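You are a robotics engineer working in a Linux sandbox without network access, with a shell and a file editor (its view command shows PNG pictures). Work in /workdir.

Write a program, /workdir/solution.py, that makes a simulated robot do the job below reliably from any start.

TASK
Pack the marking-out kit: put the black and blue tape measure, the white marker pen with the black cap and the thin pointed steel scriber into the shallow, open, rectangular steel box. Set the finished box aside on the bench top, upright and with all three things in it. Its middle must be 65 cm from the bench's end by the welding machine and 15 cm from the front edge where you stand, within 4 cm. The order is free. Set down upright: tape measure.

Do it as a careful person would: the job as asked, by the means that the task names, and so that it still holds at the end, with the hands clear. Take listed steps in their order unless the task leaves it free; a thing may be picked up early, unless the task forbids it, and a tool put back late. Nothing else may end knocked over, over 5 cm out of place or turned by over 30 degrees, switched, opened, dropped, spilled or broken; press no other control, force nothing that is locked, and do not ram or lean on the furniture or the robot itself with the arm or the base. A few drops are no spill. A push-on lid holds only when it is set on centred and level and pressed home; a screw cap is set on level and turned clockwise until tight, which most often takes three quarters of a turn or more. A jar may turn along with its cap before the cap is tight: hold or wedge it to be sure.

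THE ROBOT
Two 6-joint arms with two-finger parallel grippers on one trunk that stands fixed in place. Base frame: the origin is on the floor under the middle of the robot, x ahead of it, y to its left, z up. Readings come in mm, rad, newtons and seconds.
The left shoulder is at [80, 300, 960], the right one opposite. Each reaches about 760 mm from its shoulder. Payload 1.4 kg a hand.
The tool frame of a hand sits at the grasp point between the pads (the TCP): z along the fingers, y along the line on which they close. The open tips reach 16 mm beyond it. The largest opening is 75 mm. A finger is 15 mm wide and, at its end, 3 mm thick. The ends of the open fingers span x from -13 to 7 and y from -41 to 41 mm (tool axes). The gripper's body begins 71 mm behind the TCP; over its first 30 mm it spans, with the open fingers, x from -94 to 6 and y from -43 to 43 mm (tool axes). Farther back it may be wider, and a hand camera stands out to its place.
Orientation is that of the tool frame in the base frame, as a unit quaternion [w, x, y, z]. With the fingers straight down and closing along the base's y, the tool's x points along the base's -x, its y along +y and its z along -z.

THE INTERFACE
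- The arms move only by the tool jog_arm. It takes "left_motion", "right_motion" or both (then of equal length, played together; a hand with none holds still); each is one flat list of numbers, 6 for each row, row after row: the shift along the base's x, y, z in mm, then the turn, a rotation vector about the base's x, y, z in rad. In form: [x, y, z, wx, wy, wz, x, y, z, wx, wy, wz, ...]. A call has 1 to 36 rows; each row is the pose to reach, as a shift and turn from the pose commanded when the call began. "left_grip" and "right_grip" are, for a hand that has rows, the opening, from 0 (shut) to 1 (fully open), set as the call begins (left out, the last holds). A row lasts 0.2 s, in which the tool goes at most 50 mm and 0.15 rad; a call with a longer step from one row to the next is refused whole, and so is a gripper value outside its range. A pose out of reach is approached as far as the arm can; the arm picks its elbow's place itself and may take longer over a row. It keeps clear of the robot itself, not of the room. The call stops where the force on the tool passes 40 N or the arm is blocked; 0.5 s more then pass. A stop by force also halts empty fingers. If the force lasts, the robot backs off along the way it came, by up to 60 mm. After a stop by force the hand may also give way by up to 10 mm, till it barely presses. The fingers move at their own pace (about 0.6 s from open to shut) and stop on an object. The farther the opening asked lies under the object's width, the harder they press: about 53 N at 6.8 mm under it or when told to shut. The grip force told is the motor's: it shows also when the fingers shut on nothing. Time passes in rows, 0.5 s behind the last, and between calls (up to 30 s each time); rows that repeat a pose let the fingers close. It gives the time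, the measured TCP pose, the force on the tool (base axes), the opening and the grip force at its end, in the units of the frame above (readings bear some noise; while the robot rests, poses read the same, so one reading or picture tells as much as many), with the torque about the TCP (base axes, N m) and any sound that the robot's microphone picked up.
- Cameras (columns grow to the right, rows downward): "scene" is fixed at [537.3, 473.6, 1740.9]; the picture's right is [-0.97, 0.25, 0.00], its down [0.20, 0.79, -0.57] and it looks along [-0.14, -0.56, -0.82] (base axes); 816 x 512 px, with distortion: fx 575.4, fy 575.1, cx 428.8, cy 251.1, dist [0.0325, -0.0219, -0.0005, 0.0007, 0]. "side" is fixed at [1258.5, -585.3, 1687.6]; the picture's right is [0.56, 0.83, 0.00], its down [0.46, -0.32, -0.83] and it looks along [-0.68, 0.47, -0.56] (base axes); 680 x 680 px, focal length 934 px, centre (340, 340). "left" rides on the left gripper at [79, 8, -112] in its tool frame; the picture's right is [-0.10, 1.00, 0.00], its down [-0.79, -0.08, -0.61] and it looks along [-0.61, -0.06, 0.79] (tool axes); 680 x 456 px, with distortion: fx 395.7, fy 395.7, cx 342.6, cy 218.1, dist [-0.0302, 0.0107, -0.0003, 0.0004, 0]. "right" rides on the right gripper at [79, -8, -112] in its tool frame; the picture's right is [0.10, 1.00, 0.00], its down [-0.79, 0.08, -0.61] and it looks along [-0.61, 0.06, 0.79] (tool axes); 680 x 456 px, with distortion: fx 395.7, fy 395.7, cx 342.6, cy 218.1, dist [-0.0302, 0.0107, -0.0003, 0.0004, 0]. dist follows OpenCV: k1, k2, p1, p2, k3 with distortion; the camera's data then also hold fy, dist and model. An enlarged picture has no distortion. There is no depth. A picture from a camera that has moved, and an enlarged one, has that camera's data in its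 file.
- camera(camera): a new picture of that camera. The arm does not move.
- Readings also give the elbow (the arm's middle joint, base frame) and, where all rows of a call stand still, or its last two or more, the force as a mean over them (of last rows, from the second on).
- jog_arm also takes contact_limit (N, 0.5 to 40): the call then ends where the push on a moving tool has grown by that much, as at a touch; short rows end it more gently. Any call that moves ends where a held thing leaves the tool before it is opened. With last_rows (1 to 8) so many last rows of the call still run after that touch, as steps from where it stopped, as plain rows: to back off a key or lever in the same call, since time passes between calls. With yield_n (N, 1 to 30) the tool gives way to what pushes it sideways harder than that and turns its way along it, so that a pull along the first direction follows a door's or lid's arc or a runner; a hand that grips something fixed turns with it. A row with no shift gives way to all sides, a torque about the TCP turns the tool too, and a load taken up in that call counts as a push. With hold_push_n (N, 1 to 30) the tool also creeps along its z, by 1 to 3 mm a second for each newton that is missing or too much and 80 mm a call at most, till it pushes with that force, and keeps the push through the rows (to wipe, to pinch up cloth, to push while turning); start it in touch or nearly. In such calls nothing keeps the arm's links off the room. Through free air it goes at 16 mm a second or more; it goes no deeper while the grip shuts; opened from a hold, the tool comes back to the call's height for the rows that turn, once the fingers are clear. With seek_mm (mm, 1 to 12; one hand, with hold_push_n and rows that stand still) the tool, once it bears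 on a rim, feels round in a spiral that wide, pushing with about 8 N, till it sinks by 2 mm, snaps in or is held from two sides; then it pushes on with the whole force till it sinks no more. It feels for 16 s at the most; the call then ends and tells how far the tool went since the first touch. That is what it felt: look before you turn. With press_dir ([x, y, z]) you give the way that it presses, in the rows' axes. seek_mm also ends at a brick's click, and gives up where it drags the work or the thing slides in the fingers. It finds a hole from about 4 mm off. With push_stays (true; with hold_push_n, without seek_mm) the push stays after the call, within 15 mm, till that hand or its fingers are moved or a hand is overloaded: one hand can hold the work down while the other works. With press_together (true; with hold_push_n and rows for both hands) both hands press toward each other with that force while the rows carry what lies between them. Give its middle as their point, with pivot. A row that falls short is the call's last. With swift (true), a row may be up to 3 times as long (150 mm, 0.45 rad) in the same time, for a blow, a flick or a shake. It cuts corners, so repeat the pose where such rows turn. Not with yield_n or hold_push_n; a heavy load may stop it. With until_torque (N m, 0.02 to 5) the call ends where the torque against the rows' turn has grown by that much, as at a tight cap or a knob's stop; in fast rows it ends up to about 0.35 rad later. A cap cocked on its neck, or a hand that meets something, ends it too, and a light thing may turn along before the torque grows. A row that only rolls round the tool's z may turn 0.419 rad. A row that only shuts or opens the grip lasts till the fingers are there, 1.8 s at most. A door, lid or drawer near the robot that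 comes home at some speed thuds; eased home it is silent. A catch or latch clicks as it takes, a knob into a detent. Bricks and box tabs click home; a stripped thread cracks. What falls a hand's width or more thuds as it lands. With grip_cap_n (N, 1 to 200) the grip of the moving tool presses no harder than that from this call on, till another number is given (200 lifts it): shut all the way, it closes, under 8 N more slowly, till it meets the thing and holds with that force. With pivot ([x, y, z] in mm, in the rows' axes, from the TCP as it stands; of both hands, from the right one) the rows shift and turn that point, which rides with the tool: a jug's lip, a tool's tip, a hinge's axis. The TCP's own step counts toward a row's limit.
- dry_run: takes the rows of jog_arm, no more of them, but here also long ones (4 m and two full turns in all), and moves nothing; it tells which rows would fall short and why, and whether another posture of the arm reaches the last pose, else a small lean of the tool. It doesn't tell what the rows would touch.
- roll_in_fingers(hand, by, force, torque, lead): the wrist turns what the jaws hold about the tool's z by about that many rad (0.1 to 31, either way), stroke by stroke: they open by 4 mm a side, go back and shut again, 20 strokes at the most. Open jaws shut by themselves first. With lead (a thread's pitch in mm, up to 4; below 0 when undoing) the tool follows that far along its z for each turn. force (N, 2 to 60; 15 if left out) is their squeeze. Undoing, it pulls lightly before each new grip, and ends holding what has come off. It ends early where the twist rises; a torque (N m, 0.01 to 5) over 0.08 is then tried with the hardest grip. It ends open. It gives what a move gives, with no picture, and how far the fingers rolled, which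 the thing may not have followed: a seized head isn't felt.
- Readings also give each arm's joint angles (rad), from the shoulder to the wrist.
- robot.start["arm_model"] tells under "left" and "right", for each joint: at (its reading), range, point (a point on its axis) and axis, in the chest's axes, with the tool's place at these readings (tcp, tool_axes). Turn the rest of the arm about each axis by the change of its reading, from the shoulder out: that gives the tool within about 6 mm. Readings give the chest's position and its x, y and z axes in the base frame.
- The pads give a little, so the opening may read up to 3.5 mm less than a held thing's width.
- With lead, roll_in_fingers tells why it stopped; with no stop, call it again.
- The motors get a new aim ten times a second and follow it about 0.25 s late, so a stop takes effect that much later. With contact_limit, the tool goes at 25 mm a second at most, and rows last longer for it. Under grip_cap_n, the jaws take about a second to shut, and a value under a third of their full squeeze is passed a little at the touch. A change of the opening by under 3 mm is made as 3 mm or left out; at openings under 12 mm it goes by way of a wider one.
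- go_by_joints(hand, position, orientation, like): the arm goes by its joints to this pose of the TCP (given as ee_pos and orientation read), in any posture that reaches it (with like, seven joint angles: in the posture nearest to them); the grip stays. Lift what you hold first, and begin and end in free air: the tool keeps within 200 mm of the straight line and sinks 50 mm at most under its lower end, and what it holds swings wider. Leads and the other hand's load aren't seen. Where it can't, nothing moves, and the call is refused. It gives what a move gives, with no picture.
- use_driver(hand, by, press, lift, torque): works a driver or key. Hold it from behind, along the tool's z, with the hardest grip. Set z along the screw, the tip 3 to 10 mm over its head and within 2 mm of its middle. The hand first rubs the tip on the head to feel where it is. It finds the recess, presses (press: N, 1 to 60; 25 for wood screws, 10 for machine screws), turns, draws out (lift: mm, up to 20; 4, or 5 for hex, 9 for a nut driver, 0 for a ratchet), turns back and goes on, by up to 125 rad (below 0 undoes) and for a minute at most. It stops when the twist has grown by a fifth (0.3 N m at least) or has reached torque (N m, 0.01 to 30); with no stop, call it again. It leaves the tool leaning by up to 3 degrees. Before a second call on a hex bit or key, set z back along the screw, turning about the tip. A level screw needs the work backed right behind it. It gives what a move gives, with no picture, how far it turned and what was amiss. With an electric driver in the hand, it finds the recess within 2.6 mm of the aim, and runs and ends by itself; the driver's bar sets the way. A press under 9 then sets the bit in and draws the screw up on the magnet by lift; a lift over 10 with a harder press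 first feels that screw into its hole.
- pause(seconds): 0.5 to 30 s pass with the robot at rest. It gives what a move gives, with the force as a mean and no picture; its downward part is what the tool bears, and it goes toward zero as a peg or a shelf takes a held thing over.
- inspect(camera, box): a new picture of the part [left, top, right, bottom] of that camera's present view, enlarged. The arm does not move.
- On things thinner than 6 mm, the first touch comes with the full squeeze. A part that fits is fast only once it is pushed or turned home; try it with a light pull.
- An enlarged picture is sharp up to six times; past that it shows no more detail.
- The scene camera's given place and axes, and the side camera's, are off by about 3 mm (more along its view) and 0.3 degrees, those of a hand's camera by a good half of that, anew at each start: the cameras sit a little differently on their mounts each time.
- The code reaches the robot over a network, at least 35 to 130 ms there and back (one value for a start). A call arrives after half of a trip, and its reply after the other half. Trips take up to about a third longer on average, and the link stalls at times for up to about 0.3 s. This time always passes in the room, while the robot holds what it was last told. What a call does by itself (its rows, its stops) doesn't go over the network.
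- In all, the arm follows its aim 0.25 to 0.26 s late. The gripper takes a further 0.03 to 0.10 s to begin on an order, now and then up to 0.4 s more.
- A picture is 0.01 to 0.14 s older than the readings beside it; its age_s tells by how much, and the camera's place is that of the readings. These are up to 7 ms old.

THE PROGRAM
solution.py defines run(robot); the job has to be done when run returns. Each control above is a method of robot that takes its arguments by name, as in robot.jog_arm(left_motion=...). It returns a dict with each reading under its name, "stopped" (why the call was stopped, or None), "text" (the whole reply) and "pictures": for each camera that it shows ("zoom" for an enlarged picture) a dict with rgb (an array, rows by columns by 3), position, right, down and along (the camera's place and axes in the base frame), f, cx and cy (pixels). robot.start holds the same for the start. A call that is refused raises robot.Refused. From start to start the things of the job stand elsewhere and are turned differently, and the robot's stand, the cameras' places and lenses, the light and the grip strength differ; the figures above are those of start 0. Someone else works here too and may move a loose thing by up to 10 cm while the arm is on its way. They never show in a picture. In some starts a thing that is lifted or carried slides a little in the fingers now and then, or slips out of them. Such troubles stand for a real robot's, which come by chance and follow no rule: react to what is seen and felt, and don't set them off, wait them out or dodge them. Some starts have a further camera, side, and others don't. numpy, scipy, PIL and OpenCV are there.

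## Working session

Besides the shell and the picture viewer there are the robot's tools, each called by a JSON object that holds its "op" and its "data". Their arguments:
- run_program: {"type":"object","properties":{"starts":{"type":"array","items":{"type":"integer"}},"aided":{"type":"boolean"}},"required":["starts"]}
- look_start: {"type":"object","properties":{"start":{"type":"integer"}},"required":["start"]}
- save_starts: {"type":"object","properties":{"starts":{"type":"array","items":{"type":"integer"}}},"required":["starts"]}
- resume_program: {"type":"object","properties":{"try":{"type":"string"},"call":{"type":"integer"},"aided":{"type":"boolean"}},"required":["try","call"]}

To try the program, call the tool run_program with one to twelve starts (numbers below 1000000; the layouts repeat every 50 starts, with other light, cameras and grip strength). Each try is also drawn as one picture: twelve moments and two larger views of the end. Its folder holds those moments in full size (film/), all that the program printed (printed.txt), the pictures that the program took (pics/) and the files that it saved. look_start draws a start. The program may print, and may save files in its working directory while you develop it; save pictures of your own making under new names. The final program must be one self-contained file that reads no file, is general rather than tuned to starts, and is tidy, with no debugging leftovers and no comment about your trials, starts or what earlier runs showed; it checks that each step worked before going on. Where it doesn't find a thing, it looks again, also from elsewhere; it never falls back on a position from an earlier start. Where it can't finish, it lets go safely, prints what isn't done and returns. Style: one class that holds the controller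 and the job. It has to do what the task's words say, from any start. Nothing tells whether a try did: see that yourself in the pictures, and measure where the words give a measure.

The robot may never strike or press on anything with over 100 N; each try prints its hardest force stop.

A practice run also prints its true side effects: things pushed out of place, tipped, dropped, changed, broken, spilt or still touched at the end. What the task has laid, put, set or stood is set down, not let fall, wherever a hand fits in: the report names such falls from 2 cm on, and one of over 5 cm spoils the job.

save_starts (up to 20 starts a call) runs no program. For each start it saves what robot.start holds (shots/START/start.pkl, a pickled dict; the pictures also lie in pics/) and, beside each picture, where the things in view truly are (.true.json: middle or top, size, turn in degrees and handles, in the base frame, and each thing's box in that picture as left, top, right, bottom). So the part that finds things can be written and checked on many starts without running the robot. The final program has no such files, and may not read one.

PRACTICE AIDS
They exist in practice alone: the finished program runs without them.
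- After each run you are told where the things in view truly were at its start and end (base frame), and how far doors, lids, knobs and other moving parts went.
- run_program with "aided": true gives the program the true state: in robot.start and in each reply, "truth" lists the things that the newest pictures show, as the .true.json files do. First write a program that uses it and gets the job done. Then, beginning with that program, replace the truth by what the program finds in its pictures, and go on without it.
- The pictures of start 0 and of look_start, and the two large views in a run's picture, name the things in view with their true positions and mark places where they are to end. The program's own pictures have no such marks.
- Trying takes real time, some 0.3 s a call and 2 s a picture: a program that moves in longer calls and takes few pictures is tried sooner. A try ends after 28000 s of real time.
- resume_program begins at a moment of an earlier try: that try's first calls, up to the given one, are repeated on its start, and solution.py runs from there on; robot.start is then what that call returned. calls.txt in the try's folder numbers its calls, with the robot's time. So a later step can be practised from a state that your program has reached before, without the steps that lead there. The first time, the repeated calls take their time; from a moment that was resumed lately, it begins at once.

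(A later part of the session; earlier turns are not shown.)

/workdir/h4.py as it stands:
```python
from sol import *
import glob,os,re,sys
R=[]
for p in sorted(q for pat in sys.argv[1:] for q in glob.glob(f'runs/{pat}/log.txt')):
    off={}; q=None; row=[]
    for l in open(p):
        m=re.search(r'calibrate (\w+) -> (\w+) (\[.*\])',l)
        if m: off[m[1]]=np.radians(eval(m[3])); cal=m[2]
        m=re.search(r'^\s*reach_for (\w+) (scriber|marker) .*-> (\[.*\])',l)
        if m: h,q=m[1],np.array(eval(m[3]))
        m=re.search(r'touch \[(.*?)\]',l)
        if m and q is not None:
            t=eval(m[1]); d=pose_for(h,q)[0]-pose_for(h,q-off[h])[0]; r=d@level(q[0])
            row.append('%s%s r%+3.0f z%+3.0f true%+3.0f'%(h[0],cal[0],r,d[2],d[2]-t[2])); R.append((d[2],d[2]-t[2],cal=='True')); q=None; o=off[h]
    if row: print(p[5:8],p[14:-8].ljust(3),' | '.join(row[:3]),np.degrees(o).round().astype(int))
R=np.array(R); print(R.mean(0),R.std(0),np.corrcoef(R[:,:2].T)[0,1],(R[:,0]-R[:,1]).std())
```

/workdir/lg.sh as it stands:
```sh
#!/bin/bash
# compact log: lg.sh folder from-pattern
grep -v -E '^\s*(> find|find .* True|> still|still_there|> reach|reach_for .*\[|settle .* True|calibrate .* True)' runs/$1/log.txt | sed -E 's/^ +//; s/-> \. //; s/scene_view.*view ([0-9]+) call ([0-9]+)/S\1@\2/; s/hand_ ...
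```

```bash
cd /workdir; ./lg.sh 018_start175 'survey ->' 700; ./lg.sh 018_start183 'survey ->' 1100 | grep -v '^> pack'; python3 h4.py '018*' 2>&1 | tail -5; grep -h 'survey ->' runs/018*/log.txt
```

```text
survey -> True front 512.43 goal [662.4, -152.0] true [660.0, -150.0]|S11@22|c box r130 0.84 0.69 0.61 [571.6, 10.0, 1.7] err [1.0, -1.0, -0.0] z915|S12@23|c tape r620 0.94 0.67f 0.67f rival 0.67 [600.9, -240.4, 1.8] err [2.0, -1.0, 4.0] z933|S13@24|c tape r40 0.92 0.76 0.72 rival 0.72 [602.8, -239.5, 1.8] err [4.0, -0.0, 3.0] z933|S14@25|c marker r620 0.92 0.90 0.67 [748.0, 47.6, 5.9] err [5.0, 1.0, 0.0] z909|S15@26|c marker r40 0.93 0.90 0.66 [748.0, 47.6, 5.9] err [5.0, 1.0, 0.0] z909|S16@27|c scriber r620 0.81 0.68 0.60 [621.3, 317.7, 4.2] err [1.0, -3.0, -0.0] z905|S17@28|c scriber r40 0.86 0.75 0.42 [624.9, 323.0, 4.2] err [5.0, 2.0, -0.0] z905
> pack scriber call 28|S18@29|c box r130 0.85 0.70 0.61 [571.6, 10.0, 1.7] err [1.0, -1.0, -0.0] z915|S19@30|c scriber r130 0.86 0.61 0.42 [624.9, 323.0, 4.2] err [5.0, 2.0, -0.0] z905|S20@31|c tape r130 0.92 0.73 0.72f rival 0.72 [602.2, -239.1, 1.8] err [3.0, -0.0, 2.0] z933|S21@32|c marker r130 0.92 0.89 0.66 [748.2, 48.2, 5.9] err [5.0, 1.0, 0.0] z909
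plan scriber 903.00 [624.9, 323.0, 4.2] cost 2.8 left pick 0.9 tilt 46 ahead -10 open 42 put [588.6, 43.4, 2.0]
> carry scriber . call 32|Hl22@34|Hl23@36|refined scriber 0.69 [-10.0, -20.1, 1.0]|S24@37|refined scriber 0.85 [3.69, -4.09, -0.34]|grip left 42.00 -> True F [0.5, 0.5, 0.8] open 42.1 call 38|touch [0.24, 0.06, 2.45] F [3.5, -2.7, 6.5]|grip left 0.00 -> True F [-0.3, -1.8, 4.5] open 7.6 call 44|Hl25@48|refined box 0.57 [4.73, 0.82, 0.0]|S26@49|refined box 0.82 [5.52, -0.35, -0.4]|touch [3.33, -3.85, 2.38] F [4.6, -0.8, 5.0]|set_down -> True |grip left 21.00 -> True F [4.2, -1.2, 3.7] open 21.3 call 59|carry scriber -> None |S27@63|c box r130 0.82 0.70 0.69 [575.6, 11.9, 1.7] err [5.0, 1.0, -1.0] z915|Hl28@65|c scriber r70 0.76 0.67 0.53 [589.4, 49.0, 2.0] err [8.0, 6.0, 0.0] z908|pack scribe
> pack marker call 65|S29@67|c box r130 0.84 0.82 0.70 [577.4, 8.6, 1.7] err [6.0, -2.0, -1.0] z915|S30@68|c marker r130 0.92 0.89 0.66 [753.5, 45.3, 5.9] err [11.0, -2.0, -0.0] z909|S31@69|c tape r130 0.92 0.78 0.72f rival 0.72 [607.4, -242.4, 1.8] err [8.0, -3.0, 3.0] z933
plan marker 903.00 [753.5, 45.3, 5.9] -> None 
plan marker 900.00 [753.5, 45.3, 5.9] -> None 
> shift_box [577.4, -111.4] call 69|Hr32@71|calibrate right -> False [-0.0, -0.4, 1.2, -2.2, -0.4, -1.7] scene [6.6, -0.4, 2.2, -0.2, -0.4, -0.1]|Hr33@73|refined box 0.60 [3.8, -11.5, 0.4]|S34@74|refined box 0.83 [1.18, 0.2, 0.4]|grip right 32.00 -> True F [0.1, 0.0, 0.6] open 31.6 call 75|grip right 0.00 -> True F [-5.8, -2.0, 0.1] open 2.7 call 82|grip right 32.00 -> True F [0.1, 0.4, -2.5] open 31.9 call 90|shift_box [577.4, -111.4] -> True |S35@94|c box r130 0.79 0.67 0.59 [574.8, -112.0, 0.7] err [6.0, -5.0, -0.0] z915|S36@95|c marker r130 0.92 0.62 0.34 [753.8, 45.9, 5.9] err [11.0, -1.0, -0.0] z909|S37@96|c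 tape r130 0.91 0.70f 0.66f rival 0.70 [607.6, -240.8, 1.8] err [9.0, -2.0, 2.0
plan marker 903.00 [753.8, 45.9, 5.9] -> None 
plan marker 900.00 [753.8, 45.9, 5.9] -> None |pack marker -> False 
> pack tape call 96|S38@97|c box r130 0.83 0.67 0.64 [577.1, -110.1, 0.7] err [8.0, -3.0, -0.0] z915|S39@98|c tape r130 0.91 0.69f 0.66 rival 0.69 [607.6, -240.8, 1.8] err [9.0, -2.0, 2.0] z933|S40@99|c marker r130 0.92 0.89 0.61 [753.8, 45.9, 5.9] err [11.0, -1.0, -0.0] z909
plan tape 903.00 [607.6, -240.8, 1.8] cost 2.3 right pick 2.0 tilt -29 ahead 0 open 75 put [533.8, -136.3, 4.6]
> carry tape . call 99|Hr41@101|Hr42@103|refined tape 0.83 [0.05, -0.5, -1.95]|grip right 75.00 -> True F [-4.5, -2.2, -1.5] open 74.8 call 104|grip right 0.00 -> True F [-2.2, -1.1, 0.1] open 31.6 call 119|Hr43@124|refined box 0.82 [-1.0, -1.61, 0.0]|touch [-2.5, 5.0, 9.3] F [6.5, -0.9, 3.1]|set_down -> True |grip right 43.00 -> True F [-1.1, 0.1, -0.4] open 42.7 call 131|carry tape -> None |S44@134|c box r130 0.82 0.72 0.65 [577.9, -111.0, 0.7] err [9.0, -4.0, 0.0] z915|Hr45@136|c tape r70 0.83 0.59 0.55 rival 0.50 [535.2, -125.5, 1.5] err [9.0, -0.0, -0.0] z937|pack tape -> True 
> set_aside call 136|S46@138|c box r130 0.78 0.73 0.65 [581.5, -107.9, 0.7] err [13.0, -1.0, 0.0] z915
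> shift_box [662.4, -152.0] call 138|calibrate right -> False [-0.3, 0.0, -0.0, -1.7, 0.3, -1.7] scene [10.7, 0.4, 4.6, -0.2, -0.4, -0.1]|Hr47@140|calibrate right -> False [-0.3, 0.0, -0.0, -1.7, 0.3, -1.7] scene [10.7, 0.4, 4.6, -0.2, -0.4, -0.1]|Hr48@142|refined box 0.69 [-8.6, -6.5, 0.0]|grip right 32.00 -> True F [2.9, 2.5, 0.1] open 32.1 call 143|grip right 0.00 -> True F [0.5, 0.3, 1.6] open 2.7 call 148|grip right 32.00 -> True F [-3.6, -0.5, 0.9] open 31.6 call 153|shift_box [662.4, -152.0] -> True |S49@157|c box r130 0.84 0.76 0.66 [658.8, -155.1, 0.7] err [10.0, -4.0, -0.0] z915|set_aside -> True 
> pack scriber call 157|S50@158|c box r130 0.84 0.75 0.66 [658.4, -154.6, 0.7] err [9.0, -4.0, -0.0] z915|Hr51@160|c scriber r70 0.84 0.84 0.81 [702.6, -129.0, 0.9] err [20.0, 14.0, -2.0] z908|pack scriber -> True 
> pack marker call 160|S52@162|c box r130 0.84 0.76 0.64 [658.8, -155.1, 0.7] err [10.0, -4.0, -0.0] z915|S53@163|c marker r130 0.92 0.62 0.39 [756.2, 46.3, 5.9] err [13.0, -1.0, 0.0] z909
plan marker 903.00 [756.2, 46.3, 5.9] -> None 
plan marker 900.00 [756.2, 46.3, 5.9] -> None |pack marker -> False 
> pack tape call 163|S54@164|c box r130 0.83 0.76 0.66 [658.8, -155.1, 0.7] err [10.0, -4.0, -0.0] z915|Hr55@166|c tape r70 0.84 0.63 0.53 rival 0.52 [619.3, -172.3, 1.5] err [9.0, -2.0, -1.0] z937|pack tape -> True 
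> set_aside call 166|S56@168|c box r130 0.84 0.75 0.66 [658.8, -155.1, 0.7] err [10.0, -4.0, -0.0] z915|set_aside -> True 
END {'scriber': True, 'marker': False, 'tape': True, 'box': np.True_} calls 168|

survey -> True front 454.71 goal [604.7, -109.0] true [610.0, -100.0]|S11@23|c box r130 0.83 0.72 0.59 [511.9, 54.9, 1.6] err [-3.0, -3.0, 0.0] z915|S12@24|c tape r620 0.86 0.85 0.51 rival 0.43 [589.5, -246.6, 1.6] err [-6.0, -1.0, 3.0] z933|S13@25|c tape r40 0.82 0.53 0.53 rival 0.50 [589.6, -245.1, 1.6] err [-5.0, 1.0, 3.0] z933|S14@26|c marker r620 0.86 0.79 0.28 [695.1, 309.5, 0.8] err [-10.0, -8.0, -1.0] z909|S15@27|c marker r40 0.90 0.80 0.30 [694.2, 310.4, 0.8] err [-11.0, -8.0, -1.0] z909|S16@28|c scriber r620 0.84 0.69 0.63 [491.4, 262.8, 1.7] err [-5.0, -23.0, -0.0] z905|S17@29|c scriber r40 0.85 0.63 0.52 [491.0, 259.6, 1.7] err [-5.0, -26.0, -1.0] z905
plan scriber 903.00 [491.0, 259.6, 1.7] cost 1.5 left pick 0.3 tilt 28 ahead -10 open 42 put [533.7, 84.5, 1.8]
> carry scriber . call 33|Hl22@35|calibrate left -> False [-1.7, -1.1, -1.2, -0.2, 1.6, -0.5] scene [-5.0, 1.8, 0.3, -0.3, 0.3, -0.3]|Hl23@37|refined scriber 0.74 [7.6, -7.4, -1.7]|grip left 42.00 -> True F [-0.9, -0.3, 0.7] open 42.0 call 38|touch [4.3, -0.2, 10.9] F [5.0, 2.6, 6.9]|grip left 0.00 -> True F [-1.8, 0.3, 4.6] open 8.1 call 43|Hl24@47|refined box 0.55 [6.4, -15.7, 1.6]|S25@48|refined box 0.84 [2.96, -1.86, 0.0]|touch [-1.8, -0.9, 17.8] F [-0.3, -0.1, 8.5]|set_down -> True 
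STOP 58 stopped in row 1 (left hand): the force on the tool passed its limit at 40 N (the readings are from after the stop); the commanded pose is now the measured one|grip left 21.00 -> False F [-6.1, 0.7, -1.2] open 21.3 call 58|carry scriber -> None |S26@61|c box r130 0.83 0.83 0.73 [517.3, 54.7, 1.5] err [2.0, -3.0, -1.0] z915|Hl27@63|c scriber r70 0.71 0.71 0.66 [524.1, 113.7, 1.8] err [1.0, 10.0, -2.0] z919|S28@65|c tape r130 0.79 0.57 0.53 rival 0.51 [593.1, -247.3, 1.6] err [-2.0, -1.0, 2.0] z933|S29@66|c marker r130 0.89 0.80 0.32 [705.4, 305.1, 0.8] err [0.0, -13.0, -1.0] z909
plan scriber 903.00 [524.1, 113.7, 1.8] cost 1.5 left pick 0.3 tilt 28 ahead -10 open 42 put [540.7, 84.0, 1.8]
> carry scriber . call 66|Hl30@68|Hl31@70|refined scriber 0.34 [9.8, -32.2, -2.8]|S32@71|refined scriber 0.78 [4.26, -4.09, -1.03]|grip left 42.00 -> True F [-3.4, 0.4, -0.3] open 42.0 call 72|touch [1.8, -1.6, 8.7] F [5.6, 0.2, 6.2]|grip left 0.00 -> True F [2.0, 0.1, 4.6] open 8.7 call 79|Hl33@83|refined box 0.62 [8.8, -14.8, -2.0]|S34@84|refined box 0.82 [5.76, -5.53, -2.01]|touch [-0.91, -0.23, 3.34] F [3.0, -0.2, 5.5]|set_down -> True |grip left 21.00 -> True F [1.6, -0.7, 4.3] open 21.6 call 95|carry scriber -> None |S35@99|c box r130 0.81 0.73 0.72 [529.5, 50.5, 1.5] err [9.0, -7.0, -1.0] z915|Hl36@101|c scriber r70 0.75 0.63 0.32 [538.3, 72.1, 1.8] err [2.0, -2.0, -2.0] z908|pack scriber -> True 
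plan marker 903.00 [709.1, 299.5, 0.8] cost 5.5 left pick 1.7 tilt 50 ahead -30 open 64 put [567.2, 86.0, 4.8]
> carry marker . call 105|Hl40@107|calibrate left -> False [-2.1, 0.2, -1.6, -1.9, 1.8, 0.2] scene [-4.4, 1.5, -3.5, -0.5, 0.4, -1.1]|Hl41@109|refined marker 0.60 [11.8, 6.6, 0.7]|grip left 64.00 -> True F [-0.7, -0.5, -0.3] open 63.9 call 110|touch [4.93, 0.35, 0.39] F [4.1, -3.2, 5.6]|grip left 0.00 -> True F [-1.6, -0.1, 3.5] open 15.6 call 120|Hl42@124|refined box 0.57 [-0.7, -10.2, 0.0]|S43@125|refined box 0.83 [1.8, -0.13, 0.0]|touch [-0.18, -6.24, -0.33] F [-2.3, 0.6, 4.6]|set_down -> True |grip left 30.00 -> True F [2.5, -0.3, 4.2] open 29.4 call 134|carry marker -> None |S44@138|c box r130 0.85 0.85 0.75 [528.5, 47.9, 1.5] err [8.0, -10.0, -1.0] z915|Hl45@140|c marker r70 0.95 0.81 0.48 [563.8, 72.5, 4.8] err [9.0, -12.0, -2.0] z913|pack marker -> True 
plan tape 903.00 [594.9, -253.4, 1.6] cost 2.1 right pick 2.1 tilt 46 ahead 0 open 75 put [506.3, -10.9, 1.5]
> carry tape . call 143|Hr48@145|Hr49@147|refined tape 0.94 [-0.97, -0.99, -1.95]|grip right 75.00 -> True F [-5.8, 2.4, -2.4] open 75.0 call 148|grip right 0.00 -> True F [-2.3, 1.0, 1.1] open 31.8 call 155
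STOP 156 stopped in row 9 (right hand): the held thing left the tool; the commanded pose is now the measured one|settle right -> False miss [0.1, -0.7, -14.0]
> let_go right call 156|grip right 20.00 -> True F [-1.3, -0.1, -1.3] open 20.1 call 157|let_go right -> None |carry tape -> None |S50@160|c box r130 0.85 0.82 0.75 [528.4, 47.2, 1.5] err [8.0, -11.0, -1.0] z915|S51@161|c tape r130 0.86 0.58 0.51f rival 0.51 [590.8, -255.0, 1.1] err [-3.0, -7.0, -4.0] z933
plan tape 903.00 [590.8, -255.0, 1.1] cost 0.6 right pick 0.6 tilt 41 ahead 0 open 75 put [501.6, -11.0, 1.5]
> carry tape . call 161|Hr52@163|Hr53@165|refined tape 0.77 [-1.5, -8.0, 0.0]|grip right 75.00 -> True F [-3.4, 0.4, -2.2] open 75.0 call 166|grip right 0.00 -> True F [-1.7, 0.3, 0.1] open 31.8 call 177|Hr54@181|refined box 0.38 [3.8, 7.9, -8.8]|S55@182|refined box 0.78 [-3.42, 2.66, 0.0]|touch [-3.2, -0.9, 8.8] F [6.2, 1.3, 4.0]|set_down -> True |grip right 43.00 -> True F [4.6, 2.0, 0.9] open 42.6 call 187|carry tape -> None |S56@190|c box r130 0.82 0.81 0.74 [524.8, 46.7, 1.5] err [5.0, -11.0, -1.0] z915|Hr57@192|c tape r70 0.94 0.60 0.58 rival 0.53 [499.2, -16.2, 1.5] err [3.0, -10.0, -2.0] z937|pack tape -> True 
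> set_aside call 192|S58@194|c box r130 0.83 0.83 0.74 [527.7, 46.4, 1.5] err [8.0, -12.0, -1.0] z915
> shift_box [604.7, -109.0] call 194|Hr59@196|calibrate right -> False [-1.3, 2.0, -3.0, 3.8, -1.5, -0.2] scene [-5.1, -4.5, -1.9, -0.4, 0.6, -1.4]|Hr60@198|refined box 0.69 [-1.96, 6.16, 0.0]|grip right 32.00 -> True F [-5.8, -3.3, -2.5] open 31.8 call 199|grip right 0.00 -> True F [-3.6, -3.1, -0.6] open 2.7 call 212|grip right 32.00 -> True F [6.0, 1.7, -1.3] open 31.8 call 220|shift_box [604.7, -109.0] -> True |S61@224|c box r130 0.84 0.75 0.68 [602.6, -107.2, 1.5] err [-0.0, -16.0, -2.0] z915|set_aside -> True 
> set_aside call 235|S68@237|c box r130 0.85 0.75 0.65 [602.5, -108.0, 1.5] err [-0.0, -17.0, -2.0] z915|set_aside -> True 
END {'scriber': True, 'marker': True, 'tape': True, 'box': np.True_} calls 237|

                               ~~~~^^^^^^
  File "<string>", line 1
    [-0.4, -1.7, 2.0, -2.6, 0.8, -1.4] scene [-1.2, 2.1, -2.8, 0.1, -0.2, -0.1]
                                       ^^^^^
SyntaxError: invalid syntax
 survey -> True front 465.04 goal [615.0, -217.0] true [610.0, -200.0]
 survey -> True front 460.46 goal [610.5, -207.0] true [610.0, -200.0]
 survey -> True front 457.16 goal [607.2, -209.0] true [610.0, -200.0]
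 survey -> True front 512.43 goal [662.4, -152.0] true [660.0, -150.0]
 survey -> True front 454.71 goal [604.7, -109.0] true [610.0, -100.0]
 survey -> True front 460.79 goal [610.8, -211.0] true [610.0, -200.0]
 survey -> True front 359.90 goal [509.9, -211.0] true [510.0, -200.0]
 survey -> True front 359.40 goal [509.4, -211.0] true [510.0, -200.0]
 survey -> True front 461.22 goal [611.2, -207.0] true [610.0, -200.0]
 survey -> True front 357.20 goal [507.2, -197.0] true [510.0, -200.0]
 survey -> True front 359.55 goal [509.5, -212.0] true [510.0, -200.0]
 survey -> True front 456.21 goal [606.2, -106.0] true [610.0, -100.0]
```

View /workdir/runs/018_start175/film.png

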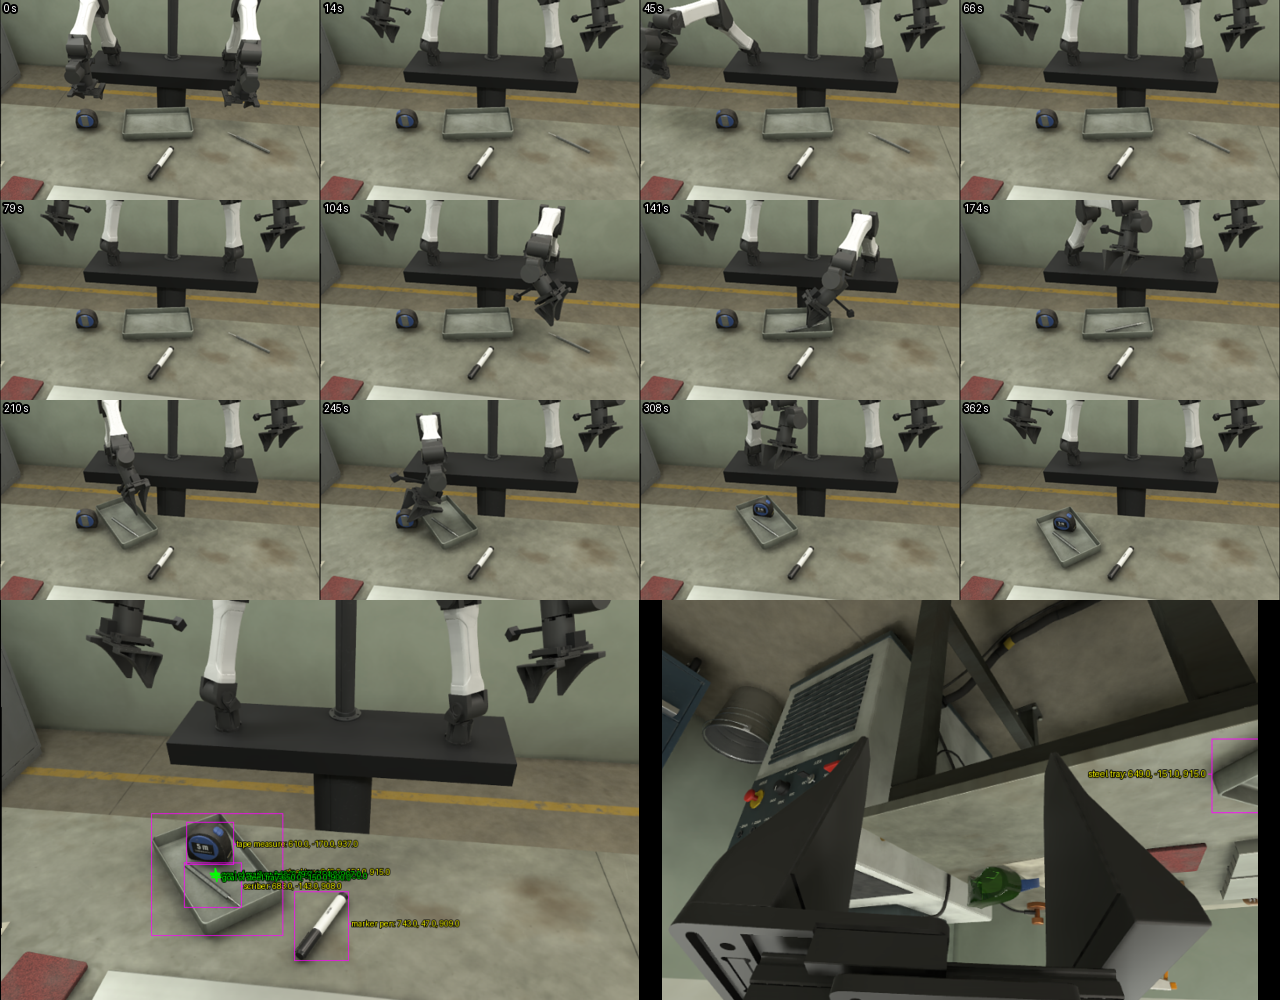

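```bash
cd /workdir; grep -E 'calibrate|touch \[' runs/018_start183/log.txt | sed -E 's/^ +//' | head -40; echo; grep -E 'calibrate left|touch \[' runs/017_start183/log.txt | sed -E 's/^ +//' | head -16; cat h4.py; ls
```

```text
calibrate left -> True [-0.5, -2.5, 2.8, -3.7, 0.6, 0.2] scene [-0.8, 4.6, -6.0, -0.2, -0.1, 0.2]
calibrate left -> True [-1.1, -1.8, 1.8, -2.9, 1.3, -0.8] scene [0.4, 3.8, -5.3, -0.3, -0.2, 0.4]
calibrate right -> True [0.1, 1.5, -1.6, 1.6, -1.6, -1.0] scene [-1.1, 5.9, -6.0, -0.2, -0.1, 0.4]
calibrate right -> True [0.1, 1.5, -2.4, 3.7, -1.2, -0.3] scene [-4.9, 3.1, -1.9, -0.3, 0.3, 0.1]
calibrate right -> False [0.1, 1.5, -2.4, 3.7, -1.2, -0.3] scene [-4.9, 3.1, -1.9, -0.3, 0.3, 0.1]
calibrate right -> False [0.1, 1.5, -2.4, 3.7, -1.2, -0.3] scene [-4.9, 3.1, -1.9, -0.3, 0.3, 0.1]
calibrate left -> True [-1.7, -1.1, -1.2, -0.2, 1.6, -0.5] scene [-5.0, 1.8, 0.3, -0.3, 0.3, -0.3]
calibrate left -> False [-1.7, -1.1, -1.2, -0.2, 1.6, -0.5] scene [-5.0, 1.8, 0.3, -0.3, 0.3, -0.3]
touch [4.3, -0.2, 10.9] F [5.0, 2.6, 6.9]
calibrate left -> True [-1.8, -1.1, -0.5, -1.1, 1.8, -0.5] scene [-5.0, 1.0, 0.2, -0.3, 0.3, -0.4]
touch [-1.8, -0.9, 17.8] F [-0.3, -0.1, 8.5]
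calibrate left -> True [-2.2, -0.7, -0.7, -1.7, 1.7, -0.4] scene [-4.7, 2.8, -2.5, -0.4, 0.4, -0.7]
calibrate left -> True [-2.3, -0.5, -1.0, -1.5, 1.7, -0.4] scene [-4.5, 3.0, -3.4, -0.4, 0.4, -0.7]
calibrate left -> True [-2.3, -0.8, -0.3, -2.3, 1.9, -0.2] scene [-4.3, 2.1, -3.0, -0.4, 0.4, -0.8]
touch [1.8, -1.6, 8.7] F [5.6, 0.2, 6.2]
calibrate left -> True [-2.2, -0.3, -0.7, -2.2, 1.8, -0.1] scene [-4.3, 1.8, -3.6, -0.4, 0.4, -0.9]
touch [-0.91, -0.23, 3.34] F [3.0, -0.2, 5.5]
calibrate left -> True [-2.1, -0.1, -1.2, -2.2, 1.9, -0.1] scene [-3.8, 1.3, -3.5, -0.5, 0.4, -1.0]
calibrate left -> True [-2.1, 0.2, -1.6, -1.9, 1.8, 0.2] scene [-4.4, 1.5, -3.5, -0.5, 0.4, -1.1]
calibrate left -> False [-2.1, 0.2, -1.6, -1.9, 1.8, 0.2] scene [-4.4, 1.5, -3.5, -0.5, 0.4, -1.1]
touch [4.93, 0.35, 0.39] F [4.1, -3.2, 5.6]
calibrate left -> True [-2.1, 0.3, -1.4, -2.3, 1.9, 0.2] scene [-4.5, 0.7, -3.2, -0.5, 0.4, -1.2]
touch [-0.18, -6.24, -0.33] F [-2.3, 0.6, 4.6]
calibrate left -> True [-2.1, 0.4, -1.6, -2.4, 2.0, 0.2] scene [-4.3, 0.5, -4.0, -0.5, 0.4, -1.2]
calibrate right -> True [-0.5, 2.1, -2.9, 3.5, -1.8, 0.8] scene [-4.6, 0.7, -3.8, -0.5, 0.4, -1.3]
calibrate right -> True [-0.8, 1.7, -2.4, 3.0, -1.4, 0.3] scene [-4.6, 0.4, -2.5, -0.5, 0.4, -1.3]
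calibrate right -> True [-0.9, 1.6, -2.2, 3.0, -1.4, 0.2] scene [-4.8, 0.5, -2.2, -0.5, 0.4, -1.3]
calibrate right -> True [-0.8, 1.6, -2.2, 3.0, -1.5, 0.1] scene [-5.1, 0.2, -1.5, -0.6, 0.5, -1.3]
calibrate right -> True [-1.1, 1.9, -2.5, 3.6, -1.5, 0.1] scene [-5.2, -2.5, -1.4, -0.5, 0.5, -1.4]
touch [-3.2, -0.9, 8.8] F [6.2, 1.3, 4.0]
calibrate right -> True [-1.2, 2.0, -2.6, 3.7, -1.5, -0.0] scene [-5.3, -3.5, -0.5, -0.5, 0.6, -1.4]
calibrate right -> True [-1.3, 2.0, -3.0, 3.8, -1.5, -0.2] scene [-5.1, -4.5, -1.9, -0.4, 0.6, -1.4]
calibrate right -> False [-1.3, 2.0, -3.0, 3.8, -1.5, -0.2] scene [-5.1, -4.5, -1.9, -0.4, 0.6, -1.4]
calibrate right -> True [-1.3, 2.1, -3.1, 3.8, -1.5, -0.3] scene [-5.2, -4.8, -2.1, -0.4, 0.6, -1.4]
calibrate right -> True [-1.3, 2.1, -3.1, 3.8, -1.5, -0.3] scene [-5.2, -4.9, -2.3, -0.4, 0.6, -1.4]
calibrate right -> True [-1.3, 2.1, -3.1, 3.7, -1.5, -0.3] scene [-5.2, -5.1, -2.1, -0.4, 0.6, -1.4]

calibrate left -> True [0.2, -2.0, 0.7, -2.4, 0.7, 1.8]
calibrate left -> True [-0.3, -3.0, 3.3, -3.2, 0.7, 1.1]
calibrate left -> True [0.2, -2.5, 1.7, -3.4, 2.0, 1.5]
calibrate left -> True [0.9, -3.0, 4.0, -4.5, 1.6, 2.6]
touch [0.76, -0.41, 1.76] F [4.8, 1.7, 6.9]
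calibrate left -> True [0.0, -3.3, 5.1, -5.3, 0.9, 2.2]
touch [-1.2, -2.79, 1.41] F [5.1, -1.4, 4.5]
calibrate left -> True [0.2, -4.1, 5.2, -5.4, 0.9, 1.7]
calibrate left -> True [0.0, -4.2, 5.4, -5.3, 1.0, 1.6]
calibrate left -> True [-0.8, -4.4, 6.7, -6.2, 1.2, 0.7]
calibrate left -> True [-0.2, -4.9, 6.9, -5.9, 1.3, 1.4]
calibrate left -> True [-0.9, -4.9, 7.7, -7.0, 1.3, 0.7]
calibrate left -> True [-0.4, -5.4, 7.8, -6.5, 1.5, 1.3]
calibrate left -> True [-0.8, -4.8, 7.7, -7.3, 1.4, 0.8]
calibrate left -> True [-0.3, -5.3, 7.8, -6.7, 1.6, 1.4]
calibrate left -> True [-0.9, -4.8, 7.6, -7.1, 1.3, 1.2]
from sol import *
import glob,os,re,sys
R=[]
for p in sorted(q for pat in sys.argv[1:] for q in glob.glob(f'runs/{pat}/log.txt')):
    off={}; q=None; row=[]
    for l in open(p):
        m=re.search(r'calibrate (\w+) -> (\w+) (\[.*\])',l)
        if m: off[m[1]]=np.radians(eval(m[3])); cal=m[2]
        m=re.search(r'^\s*reach_for (\w+) (scriber|marker) .*-> (\[.*\])',l)
        if m: h,q=m[1],np.array(eval(m[3]))
        m=re.search(r'touch \[(.*?)\]',l)
        if m and q is not None:
            t=eval(m[1]); d=pose_for(h,q)[0]-pose_for(h,q-off[h])[0]; r=d@level(q[0])
            row.append('%s%s r%+3.0f z%+3.0f true%+3.0f'%(h[0],cal[0],r,d[2],d[2]-t[2])); R.append((d[2],d[2]-t[2],cal=='True')); q=None; o=off[h]
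    if row: print(p[5:8],p[14:-8].ljust(3),' | '.join(row[:3]),np.degrees(o).round().astype(int))
R=np.array(R); print(R.mean(0),R.std(0),np.corrcoef(R[:,:2].T)[0,1],(R[:,0]-R[:,1]).std())
body.py
build.sh
c1.py
c2.py
c3.py
c4.py
cal.pkl
common.py
dev.sh
e.py
e1.py
ed.py
ev.py
ev2.py
ev3.py
g.pkl
g1.py
g2.py
g3.py
g4.py
g5.py
h1.py
h2.py
h3.py
h4.py
i1.py
i2.py
i3.py
i4.py
i5.py
i6.py
k1.py
k2.py
k3.py
kin.py
lg.sh
m1.py
mont.py
p1.py
p2.py
p3.py
pics
r1.py
replay.py
runs
s1.py
s2.py
s3.py
shots
sol.py
solution.py
src
src_bak1
src_bak2
start0
t1.py
t2.py
tab.py
tv.py
tv2.py
v
vt.py
vw.py
```

```bash
cd /workdir; ls -lt *.py | head -24 | awk '{print $5,$8,$9}' | tr '\n' ';'; echo; cat i5.py i6.py; ls runs/018_start183 runs/018_start183/pics | head -30; head -c 900 runs/018_start183/calls.txt
```

```text
75493 10:04 solution.py;71159 10:04 sol.py;1490 10:04 e.py;1544 10:00 s3.py;805 10:00 s2.py;582 09:59 t1.py;1491 09:57 s1.py;890 09:55 m1.py;1587 09:55 ev3.py;1115 09:54 vt.py;2694 09:50 ev2.py;3055 09:48 p2.py;2342 09:47 g5.py;2295 09:36 g4.py;579 09:36 g3.py;2460 09:34 g1.py;2297 09:33 g2.py;914 09:32 h4.py;1664 08:52 h3.py;932 08:49 p3.py;1295 08:46 h2.py;1631 08:45 h1.py;706 07:38 t2.py;309 07:30 ed.py;
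from vw import *
def face(v,centre,frame,y,R=50,step=0.25):
    g=combos(-np.arange(-R,R,step),[y],np.arange(-R,R,step))[:,[2,1,0]]
    n=int(2*R/step)
    c=look_up(v.colour,pixels(v,centre+g@frame.T)).reshape(n,n,3)
    im=np.clip(np.nan_to_num(np.exp(c)-8)*1.6,0,255).astype(np.uint8)[:,:,::-1].copy()
    for k in range(0,n,40): im[k,::4]=255; im[::4,k]=255
    return im
ims=[];labs=[]
for f in ['011_start1','011_start3','011_start5','011_start7','011_start17','011_start25']:
    V=load_views(f); e=V[13]; v=mk(e[1]); p=V[14][3].get('tape'); t=e[2]['tape']
    fr=turn(t[2]*UP); c=np.r_[p[:2],933]; side=np.sign((v.eye-c)@fr[:,1])
    ims.append(face(v,c,fr,14.5*side)); labs.append('%s side %d %.2f'%(f[9:],side,unit(v.eye-c)@fr[:,1]))
V=load_views('011_start3')
for k in (45,43):
    e=V[k]; v=mk(e[1]); t=e[2]['tape']
    ims.append(face(v,np.r_[t[:2],916],turn(t[2]*UP)@turn([-np.pi/2,0,0]),-14.5)); labs.append('lying %d'%k)
mont(ims,4,400,'v/a.png',labs)
from vw import *
import sys
def over(f,k):
    n,d,T,P,front=load_views(f)[k]; v=mk(d); t=T['tape']; ims=[]
    c=pixels(v,np.r_[t[:2],925]); R=75*v.lens[0,0]/length(v.eye-np.r_[t[:2],925]); Z=300/(2*R)
    M=np.array([[Z,0,150-Z*c[0]],[0,Z,150-Z*c[1]]])
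    base=cv2.warpAffine(cv2.imdecode(d['colour'],1)[:,:,::-1].copy(),M,(300,300),flags=cv2.INTER_CUBIC)
    for name in('tape','fallen tape'):
        s,p=search(v,name,t[:2],45,(0,999))[0]; im=cv2.convertScaleAbs(base,alpha=1.4)
        F=frames_of(name,p[2]); m=np.r_[p[:2],901.5+SIZE[name][2]/2]; arc=np.radians(np.arange(0,181,20)); ring=np.radians(np.arange(0,360,20))
        for y in(-15.5,15.5):
            pts=np.vstack([np.c_[33*np.cos(arc),0*arc+y,33*np.sin(arc)],[(-34.5,y,-32.5),(34.5,y,-32.5)]])
            cv2.polylines(im,[((pixels(v,m+pts@F.T)-c)*Z+150).astype(np.int32)],True,(0,255,0),1)
        y=18*np.sign((v.eye-m)@F[:,1])
        cv2.polylines(im,[((pixels(v,m+np.c_[23.5*np.cos(ring),0*ring+y,23.5*np.sin(ring)]@F.T)-c)*Z+150).astype(np.int32)],True,(0,0,255),1)
        cv2.putText(im,'%.2f'%s,(5,290),0,.6,(0,255,255),1); ims.append(im)
    b=np.clip((v.blue-np.median(v.blue[::8,::8])-0.2)/0.2,0,1)
    ims.append(cv2.cvtColor(cv2.warpAffine((b*255).astype(np.uint8),M,(300,300)),cv2.COLOR_GRAY2BGR))
    return ims
ims=[]
for a in sys.argv[1:]: f,k=a.split(':'); ims+=over(f,int(k))
mont(ims,6,260,'v/a.png')
runs/018_start183:
calls.txt
film
film.png
log.txt
pics
printed.txt
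solution.py
views.pkl

runs/018_start183/pics:
000_left.json
000_left.png
000_right.json
000_right.png
000_scene.json
000_scene.png
000_side.json
000_side.png
004_scene.json
004_scene.png
005_scene.json
005_scene.png
006_zoom.json
006_zoom.png
007_zoom.json
007_zoom.png
008_zoom.json
008_zoom.png
011_left.json
1 3.9 s jog_arm
2 8.0 s jog_arm
3 8.1 s camera
4 14.2 s camera
5 14.4 s inspect
6 14.7 s inspect
7 14.8 s inspect
8 20.4 s jog_arm
9 20.5 s camera
10 28.2 s jog_arm
11 28.3 s camera
12 32.4 s jog_arm
13 37.8 s jog_arm
14 37.9 s camera
15 46.1 s jog_arm
16 46.9 s jog_arm
17 47.0 s camera
18 49.8 s jog_arm
19 49.9 s camera
20 52.2 s jog_arm
21 52.3 s camera
22 55.8 s jog_arm
23 56.0 s inspect
24 56.5 s camera
25 65.8 s inspect
26 66.3 s camera
27 69.7 s inspect
28 70.0 s camera
29 79.4 s inspect
30 79.8 s inspect
31 80.4 s inspect
32 81.5 s inspect
33 82.8 s inspect
34 91.3 s jog_arm
35 91.4 s camera
36 94.6 s jog_arm
37 94.7 s camera
38 96.9 s jog_arm
39 98.3 s jog_arm
40 100.4 s jog_arm
41 101.8 s jog_arm
42 106.8 s jog_arm
43 108.8 s jog_arm
44 110.8 s jog_arm
45 112.5 s jog_arm
46 115.3 s jog_arm
47 115.4 s camera
48 115.9 s inspect
49 117.3 s jog_arm
50 118.8 s jog_arm
51 120.6 s jog_
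```

```bash
cd /workdir; for f in g1 g2 g4 g5; do echo "# $f"; cat $f.py; done; cat runs/018_start183/pics/011_left.json
```

```text
# g1
from vw import *
import glob,os,re,json
from multiprocessing import Pool
cv2.setNumThreads(1)
def one(f):
    L=open(f'runs/{f}/log.txt').read(); V=load_views(f); front=V[6][4]
    v=mk(V[0][1]); P=V[1][3]
    if 'box' in P: v=behind_blocks(v,[block_of('box',P['box'])],10)
    marks,seen=grain(v,BENCH_GRID,front)
    for k in range(1,5):
        c,t=grain(mk(V[k][1]),BENCH_GRID,front); marks,seen=np.where(t>0,c,marks),np.maximum(seen,t)
    out=[]; touches=[]; off={}; q=None
    for l in L.split('\n'):
        m=re.search(r'calibrate (\w+) -> (\w+) (\[.*\])',l)
        if m: off[m[1]]=np.radians(eval(m[3])); cal=m[2]=='True'
        m=re.search(r'^\s*reach_for (\w+) (scriber|marker) .*-> (\[.*\])',l)
        if m: h,q=m[1],np.array(eval(m[3]))
        m=re.search(r'touch \[(.*?)\]',l)
        if m and q is not None:
            t=np.array(eval(m[1])); p,fr=pose_for(h,q); touches.append((h,joints_for(h,p+t,fr)-off[h],p[2],len(out))); q=None
        m=re.search(r'hand_view (\w+) .*view (\d+) call (\d+)',l)
        if m and len(out)<45:
            hand,k,c=m[1],int(m[2]),int(m[3]); J=json.load(open(sorted(glob.glob(f'runs/{f}/pics/*_{hand}.json'))[1+sum(o['hand']==hand for o in out)])); w=mk(V[k][1])
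            eye,axes=np.array(J['position']),np.array([J[x] for x in('right','down','along')])
            u,_,vt=np.linalg.svd(axes); axes=u@vt
            s=SIDE[hand]; J0=json.load(open(f'runs/{f}/pics/000_{hand}.json'))
            A=np.array([[-.1*s,1,0],[-.79,-.08*s,-.61],[-.61,-.06*s,.79]]); u,_,vt=np.linalg.svd(A); A=u@vt
            mount=np.array([79,8*s,-112.]); fr=axes.T@A; read=joints_for(hand,eye-fr@mount,fr)
            rays=known=np.zeros((0,3))
            if cal:
                se,kn=grain_matches(behind_blocks(w,[block_of(n,p) for n,p in V[k][3].items()],6),(marks,seen),front,8)
                g=length(se-kn)<3.5; rays,known=(se[g]-w.eye)@w.axes.T,kn[g]
            out.append(dict(hand=hand,k=k,read=read,A=A,mount=mount,rays=rays,known=known,off=off[hand],cal=cal))
    # things seen by the scene camera against the truth
    ref=[(n,V[k][3][n][:2],V[k][2][n][:2]) for k in (20,) for n in V[k][3] if n in V[k][2]]
    return f,dict(views=out,touches=touches,eye=v.eye,axes=v.axes,ref=ref)
if __name__=='__main__':
    F=sorted(os.path.basename(os.path.dirname(p)) for pat in sys.argv[2:] for p in glob.glob(f'runs/{pat}/views.pkl'))
    with Pool(2) as p: pickle.dump(dict(p.map(one,F)),open(sys.argv[1],'wb'))
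# g2
from sol import *
import pickle,sys
from multiprocessing import Pool
D=pickle.load(open('g.pkl','rb'))
def torque(h,q):
    ch,fr=chain_for(h,q); o=level(q[0]); tcp=ch[-1]-fr@WRIST_IN_TOOL; r=[c@o for c in ch]+[tcp@o]
    ms=[(1.0,(r[0]+r[1])/2,0),(1.0,(r[1]+r[2])/2,1),(0.4,r[3],2),(0.7,(r[3]+r[4])/2,2)]
    return np.array([0,*[sum(m*(x-r[j]) for m,x,a in ms if a>=j) for j in range(3)],0,0])/1000
def true(mode,h,q,x):
    if mode=='A': return pose_for(h,q+x[:6])
    if mode=='Ag': return pose_for(h,q+x[:6]+np.r_[0,x[6:9],0,0]*torque(h,q))
    p,f=pose_for(h,q)
    if mode=='B': return p+f@x[3:6]*100,f@turn(x[:3])
    if mode=='C': return p+x[3:6]*100,turn(x[:3])@f
    if mode=='AB':
        p,f=pose_for(h,q+x[:6]); return p+f@x[9:12]*100,f@turn(x[6:9])
def fit(a):
    f,mode=a; d=D[f]
    def res(X,raw=False):
        R=[]; Tt=[]; sc=X[:6]; eye=d['eye']+sc[:3]*100; rot=turn(sc[3:])
        def fix(k):
            w=(k-d['eye'])@rot.T; return eye+w*(k[:,2:]-eye[2])/w[:,2:]
        for i,h in enumerate(SIDE):
            x=X[6+18*i:18+18*i]; m=X[18+18*i:24+18*i]
            for v in d['views']:
                if v['hand']!=h or len(v['rays'])<12: continue
                p,fr=true(mode,h,v['read'],x); e=p+fr@(v['mount']+m[:3]*100); w=v['rays']@v['A']@(fr@turn(m[3:])).T
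                r=(e+w*(BENCH-e[2])/w[:,2:]-fix(v['known']))[:,:2].ravel()
                R.append(r if raw else r/np.sqrt(len(r)/12))
            Tt+=[true(mode,h,q,x)[0][2]-z for hh,q,z,_ in d['touches'] if hh==h]
        if raw: return np.sqrt(np.mean([np.mean(r**2) for r in R])),np.array(Tt)
        ref=[(fix(np.r_[s,912][None])[0,:2]-t)/1.5 for n,s,t in d['ref'] if length(s-t)<14]
        return np.r_[np.concatenate(R)/1.5,np.ravel(ref),sc[:3]/.035,sc[3:]/.005,X[6:18]/.1,X[24:36]/.1,X[18:21]/.018,X[21:24]/.003,X[36:39]/.018,X[39:42]/.003]
    r=least_squares(res,np.zeros(42),x_scale=.01,max_nfev=8); return (r.x,*res(r.x,True))
if __name__=='__main__':
    M=sys.argv[1:]; F=[f for f in D if f[:3]=='017']
    with Pool(2) as p: R=p.map(fit,[(f,m) for f in F for m in M])
    for i,f in enumerate(F):
        print(f[9:].ljust(4),' | '.join('%s %.1f t%s'%(m,R[i*len(M)+k][1],R[i*len(M)+k][2].round().astype(int)[:4].tolist()) for k,m in enumerate(M)),np.degrees(R[i*len(M)][0][6:15]).round(1))
# g4
from sol import *
import pickle,sys
from multiprocessing import Pool
D=pickle.load(open('g.pkl','rb'))
def on_bench(e,w): return e+w*(BENCH-e[...,2:])/w[...,2:]
NOM=np.array([(-.4,.7,1.1,1.0,0,0),(.4,.7,1.1,1.0,0,0)])
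def replay(a):
    f,(tip,sd,mnt,noise,along)=a; d=D[f]; V=[]; X=np.zeros(30); out=dict(t=[],old=[],v=[],ref=[],ref0=[],shift=[])
    def fix(X,k): return on_bench(d['eye']+X[:3],(k-d['eye'])@turn(X[3:6]).T)
    def miss(X,v):
        i=v['hand']=='right'; p,fr=pose_for(v['hand'],v['read']+X[6+6*i:12+6*i]); m=X[18+6*i:24+6*i]
        return (on_bench(p+fr@(v['mount']+m[:3]),v['rays']@v['A']@(fr@turn(m[3:])).T)-fix(X,v['known']))[:,:2]
    def res(X):
        R=[miss(X,v).ravel()/np.sqrt(max(1.5,len(v['rays'])/12))/noise for v in V]
        for i,h in enumerate(SIDE): R.append(((pose_for(h,NOM+X[6+6*i:12+6*i])[0]-pose_for(h,NOM)[0])/tip).ravel())
        return np.r_[np.concatenate(R),d['axes']@X[:3]/[3,3,along],X[3:6]/.005,X[6:18]/sd,X[18:]/np.tile([1.8]*3+[.003]*3,2)/mnt]
    for n,v in enumerate(d['views'][:22]):
        if f=='017_start175' and v['k']>=32: break
        if len(v['rays'])>=12:
            if n>=4: out['v'].append(np.sqrt((miss(X,v)**2).mean()))
            V.append(v); X=least_squares(res,X,x_scale=np.tile([3]*3+[.01]*3,5)*np.r_[np.ones(6),np.tile([.003]*3+[1]*3,2),np.ones(12)],max_nfev=4).x
        for h,q,z,m in d['touches']:
            if m==n+1: i=h=='right'; out['t'].append(pose_for(h,q+X[6+6*i:12+6*i])[0][2]-z); out['old'].append(pose_for(h,q+v['off'])[0][2]-z)
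        if n==5:
            for nm,s,t in d['ref']:
                if length(s-t)<14: out['ref'].append(length(fix(X,np.r_[s,900.])[:2]-t)); out['ref0'].append(length(s-t))
    for i,h in enumerate(SIDE): out['shift']+=list((pose_for(h,NOM+X[6+6*i:12+6*i])[0]-pose_for(h,NOM)[0]).ravel())
    return out
if __name__=='__main__':
    for cfg in eval(sys.argv[1]):
        with Pool(2) as p: R=p.map(replay,[(f,cfg) for f in D])
        g=lambda k:np.concatenate([r[k] for r in R]); rms=lambda k:np.sqrt((g(k)**2).mean())
        print(cfg,'touch %.1f±%.1f max %.0f (old %.1f±%.1f)'%(g('t').mean(),g('t').std(),abs(g('t')).max(),g('old').mean(),g('old').std()),'next view %.1f'%rms('v'),'things %.1f (raw %.1f)'%(rms('ref'),rms('ref0')),'shift sd %.1f'%rms('shift'))
# g5
from sol import *
import pickle,sys
from multiprocessing import Pool
D=pickle.load(open('g.pkl','rb'))
def on_bench(e,w): return e+w*(BENCH-e[...,2:])/w[...,2:]
NOM=np.array([(-.4,.7,1.1,1.0,0,0),(.4,.7,1.1,1.0,0,0)])
def replay(a):
    f,(tip,sd,noise,along,walk)=a; d=D[f]; X=np.zeros(18); out=dict(t=[],old=[],v=[],ref=[],ref0=[],shift=[])
    def fix(X,k): return on_bench(d['eye']+X[:3],(k-d['eye'])@turn(X[3:6]).T)
    def miss(X,v):
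        i=v['hand']=='right'; p,fr=pose_for(v['hand'],v['read']+X[6+6*i:12+6*i])
        return (on_bench(p+fr@v['mount'],v['rays']@v['A']@fr.T)-fix(X,v['known']))[:,:2]
    def prior(X):
        R=[((pose_for(h,NOM+X[6+6*i:12+6*i])[0]-pose_for(h,NOM)[0])/tip).ravel() for i,h in enumerate(SIDE)]
        return np.r_[np.concatenate(R),d['axes']@X[:3]/[3,3,along],X[3:6]/.005,X[6:18]/sd]
    J=least_squares(prior,X).jac; xs=np.r_[[3]*3,[.01]*15]
    for n,v in enumerate(d['views'][:40]):
        if f=='017_start175' and v['k']>=32: break
        if len(v['rays'])>=12:
            if n>=6: out['v'].append(np.sqrt((miss(X,v)**2).mean()))
            C=np.linalg.inv(J.T@J)+np.diag(np.r_[np.zeros(6),np.full(12,walk**2)]); F=np.linalg.cholesky(np.linalg.inv(C)).T; X0=X
            r=least_squares(lambda X:np.r_[miss(X,v).ravel()/np.sqrt(max(1.5,len(v['rays'])/12))/noise,F@(X-X0)],X,x_scale=xs); X,J=r.x,r.jac
        for h,q,z,m in d['touches']:
            if m==n+1: i=h=='right'; out['t'].append(pose_for(h,q+X[6+6*i:12+6*i])[0][2]-z); out['old'].append(pose_for(h,q+v['off'])[0][2]-z)
        if n==5:
            for nm,s,t in d['ref']:
                if length(s-t)<14: out['ref'].append(length(fix(X,np.r_[s,900.])[:2]-t)); out['ref0'].append(length(s-t))
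    for i,h in enumerate(SIDE): out['shift']+=list((pose_for(h,NOM+X[6+6*i:12+6*i])[0]-pose_for(h,NOM)[0]).ravel())
    return out
if __name__=='__main__':
    for cfg in eval(sys.argv[1]):
        with Pool(2) as p: R=p.map(replay,[(f,cfg) for f in D])
        g=lambda k:np.concatenate([r[k] for r in R]); rms=lambda k:np.sqrt((g(k)**2).mean())
        print(cfg,'touch %.1f±%.1f max %.0f (old %.1f±%.1f)'%(g('t').mean(),g('t').std(),abs(g('t')).max(),g('old').mean(),g('old').std()),'next view',np.percentile(g('v'),[50,90,99]).round(1),'things %.1f (raw %.1f)'%(rms('ref'),rms('ref0')),'shift sd %.1f'%rms('shift'),flush=True)
{"position": [556.6, 330.8, 1205.1], "right": [0.8169, -0.5621, 0.1293], "down": [-0.5755, -0.8096, 0.1159], "along": [0.0395, -0.1691, -0.9848], "f": 395.7, "cx": 342.6, "cy": 218.1, "fy": 395.7, "dist": [-0.0302, 0.0107, -0.0003, 0.0004, 0], "model": "radial", "age_s": 0.114}
```

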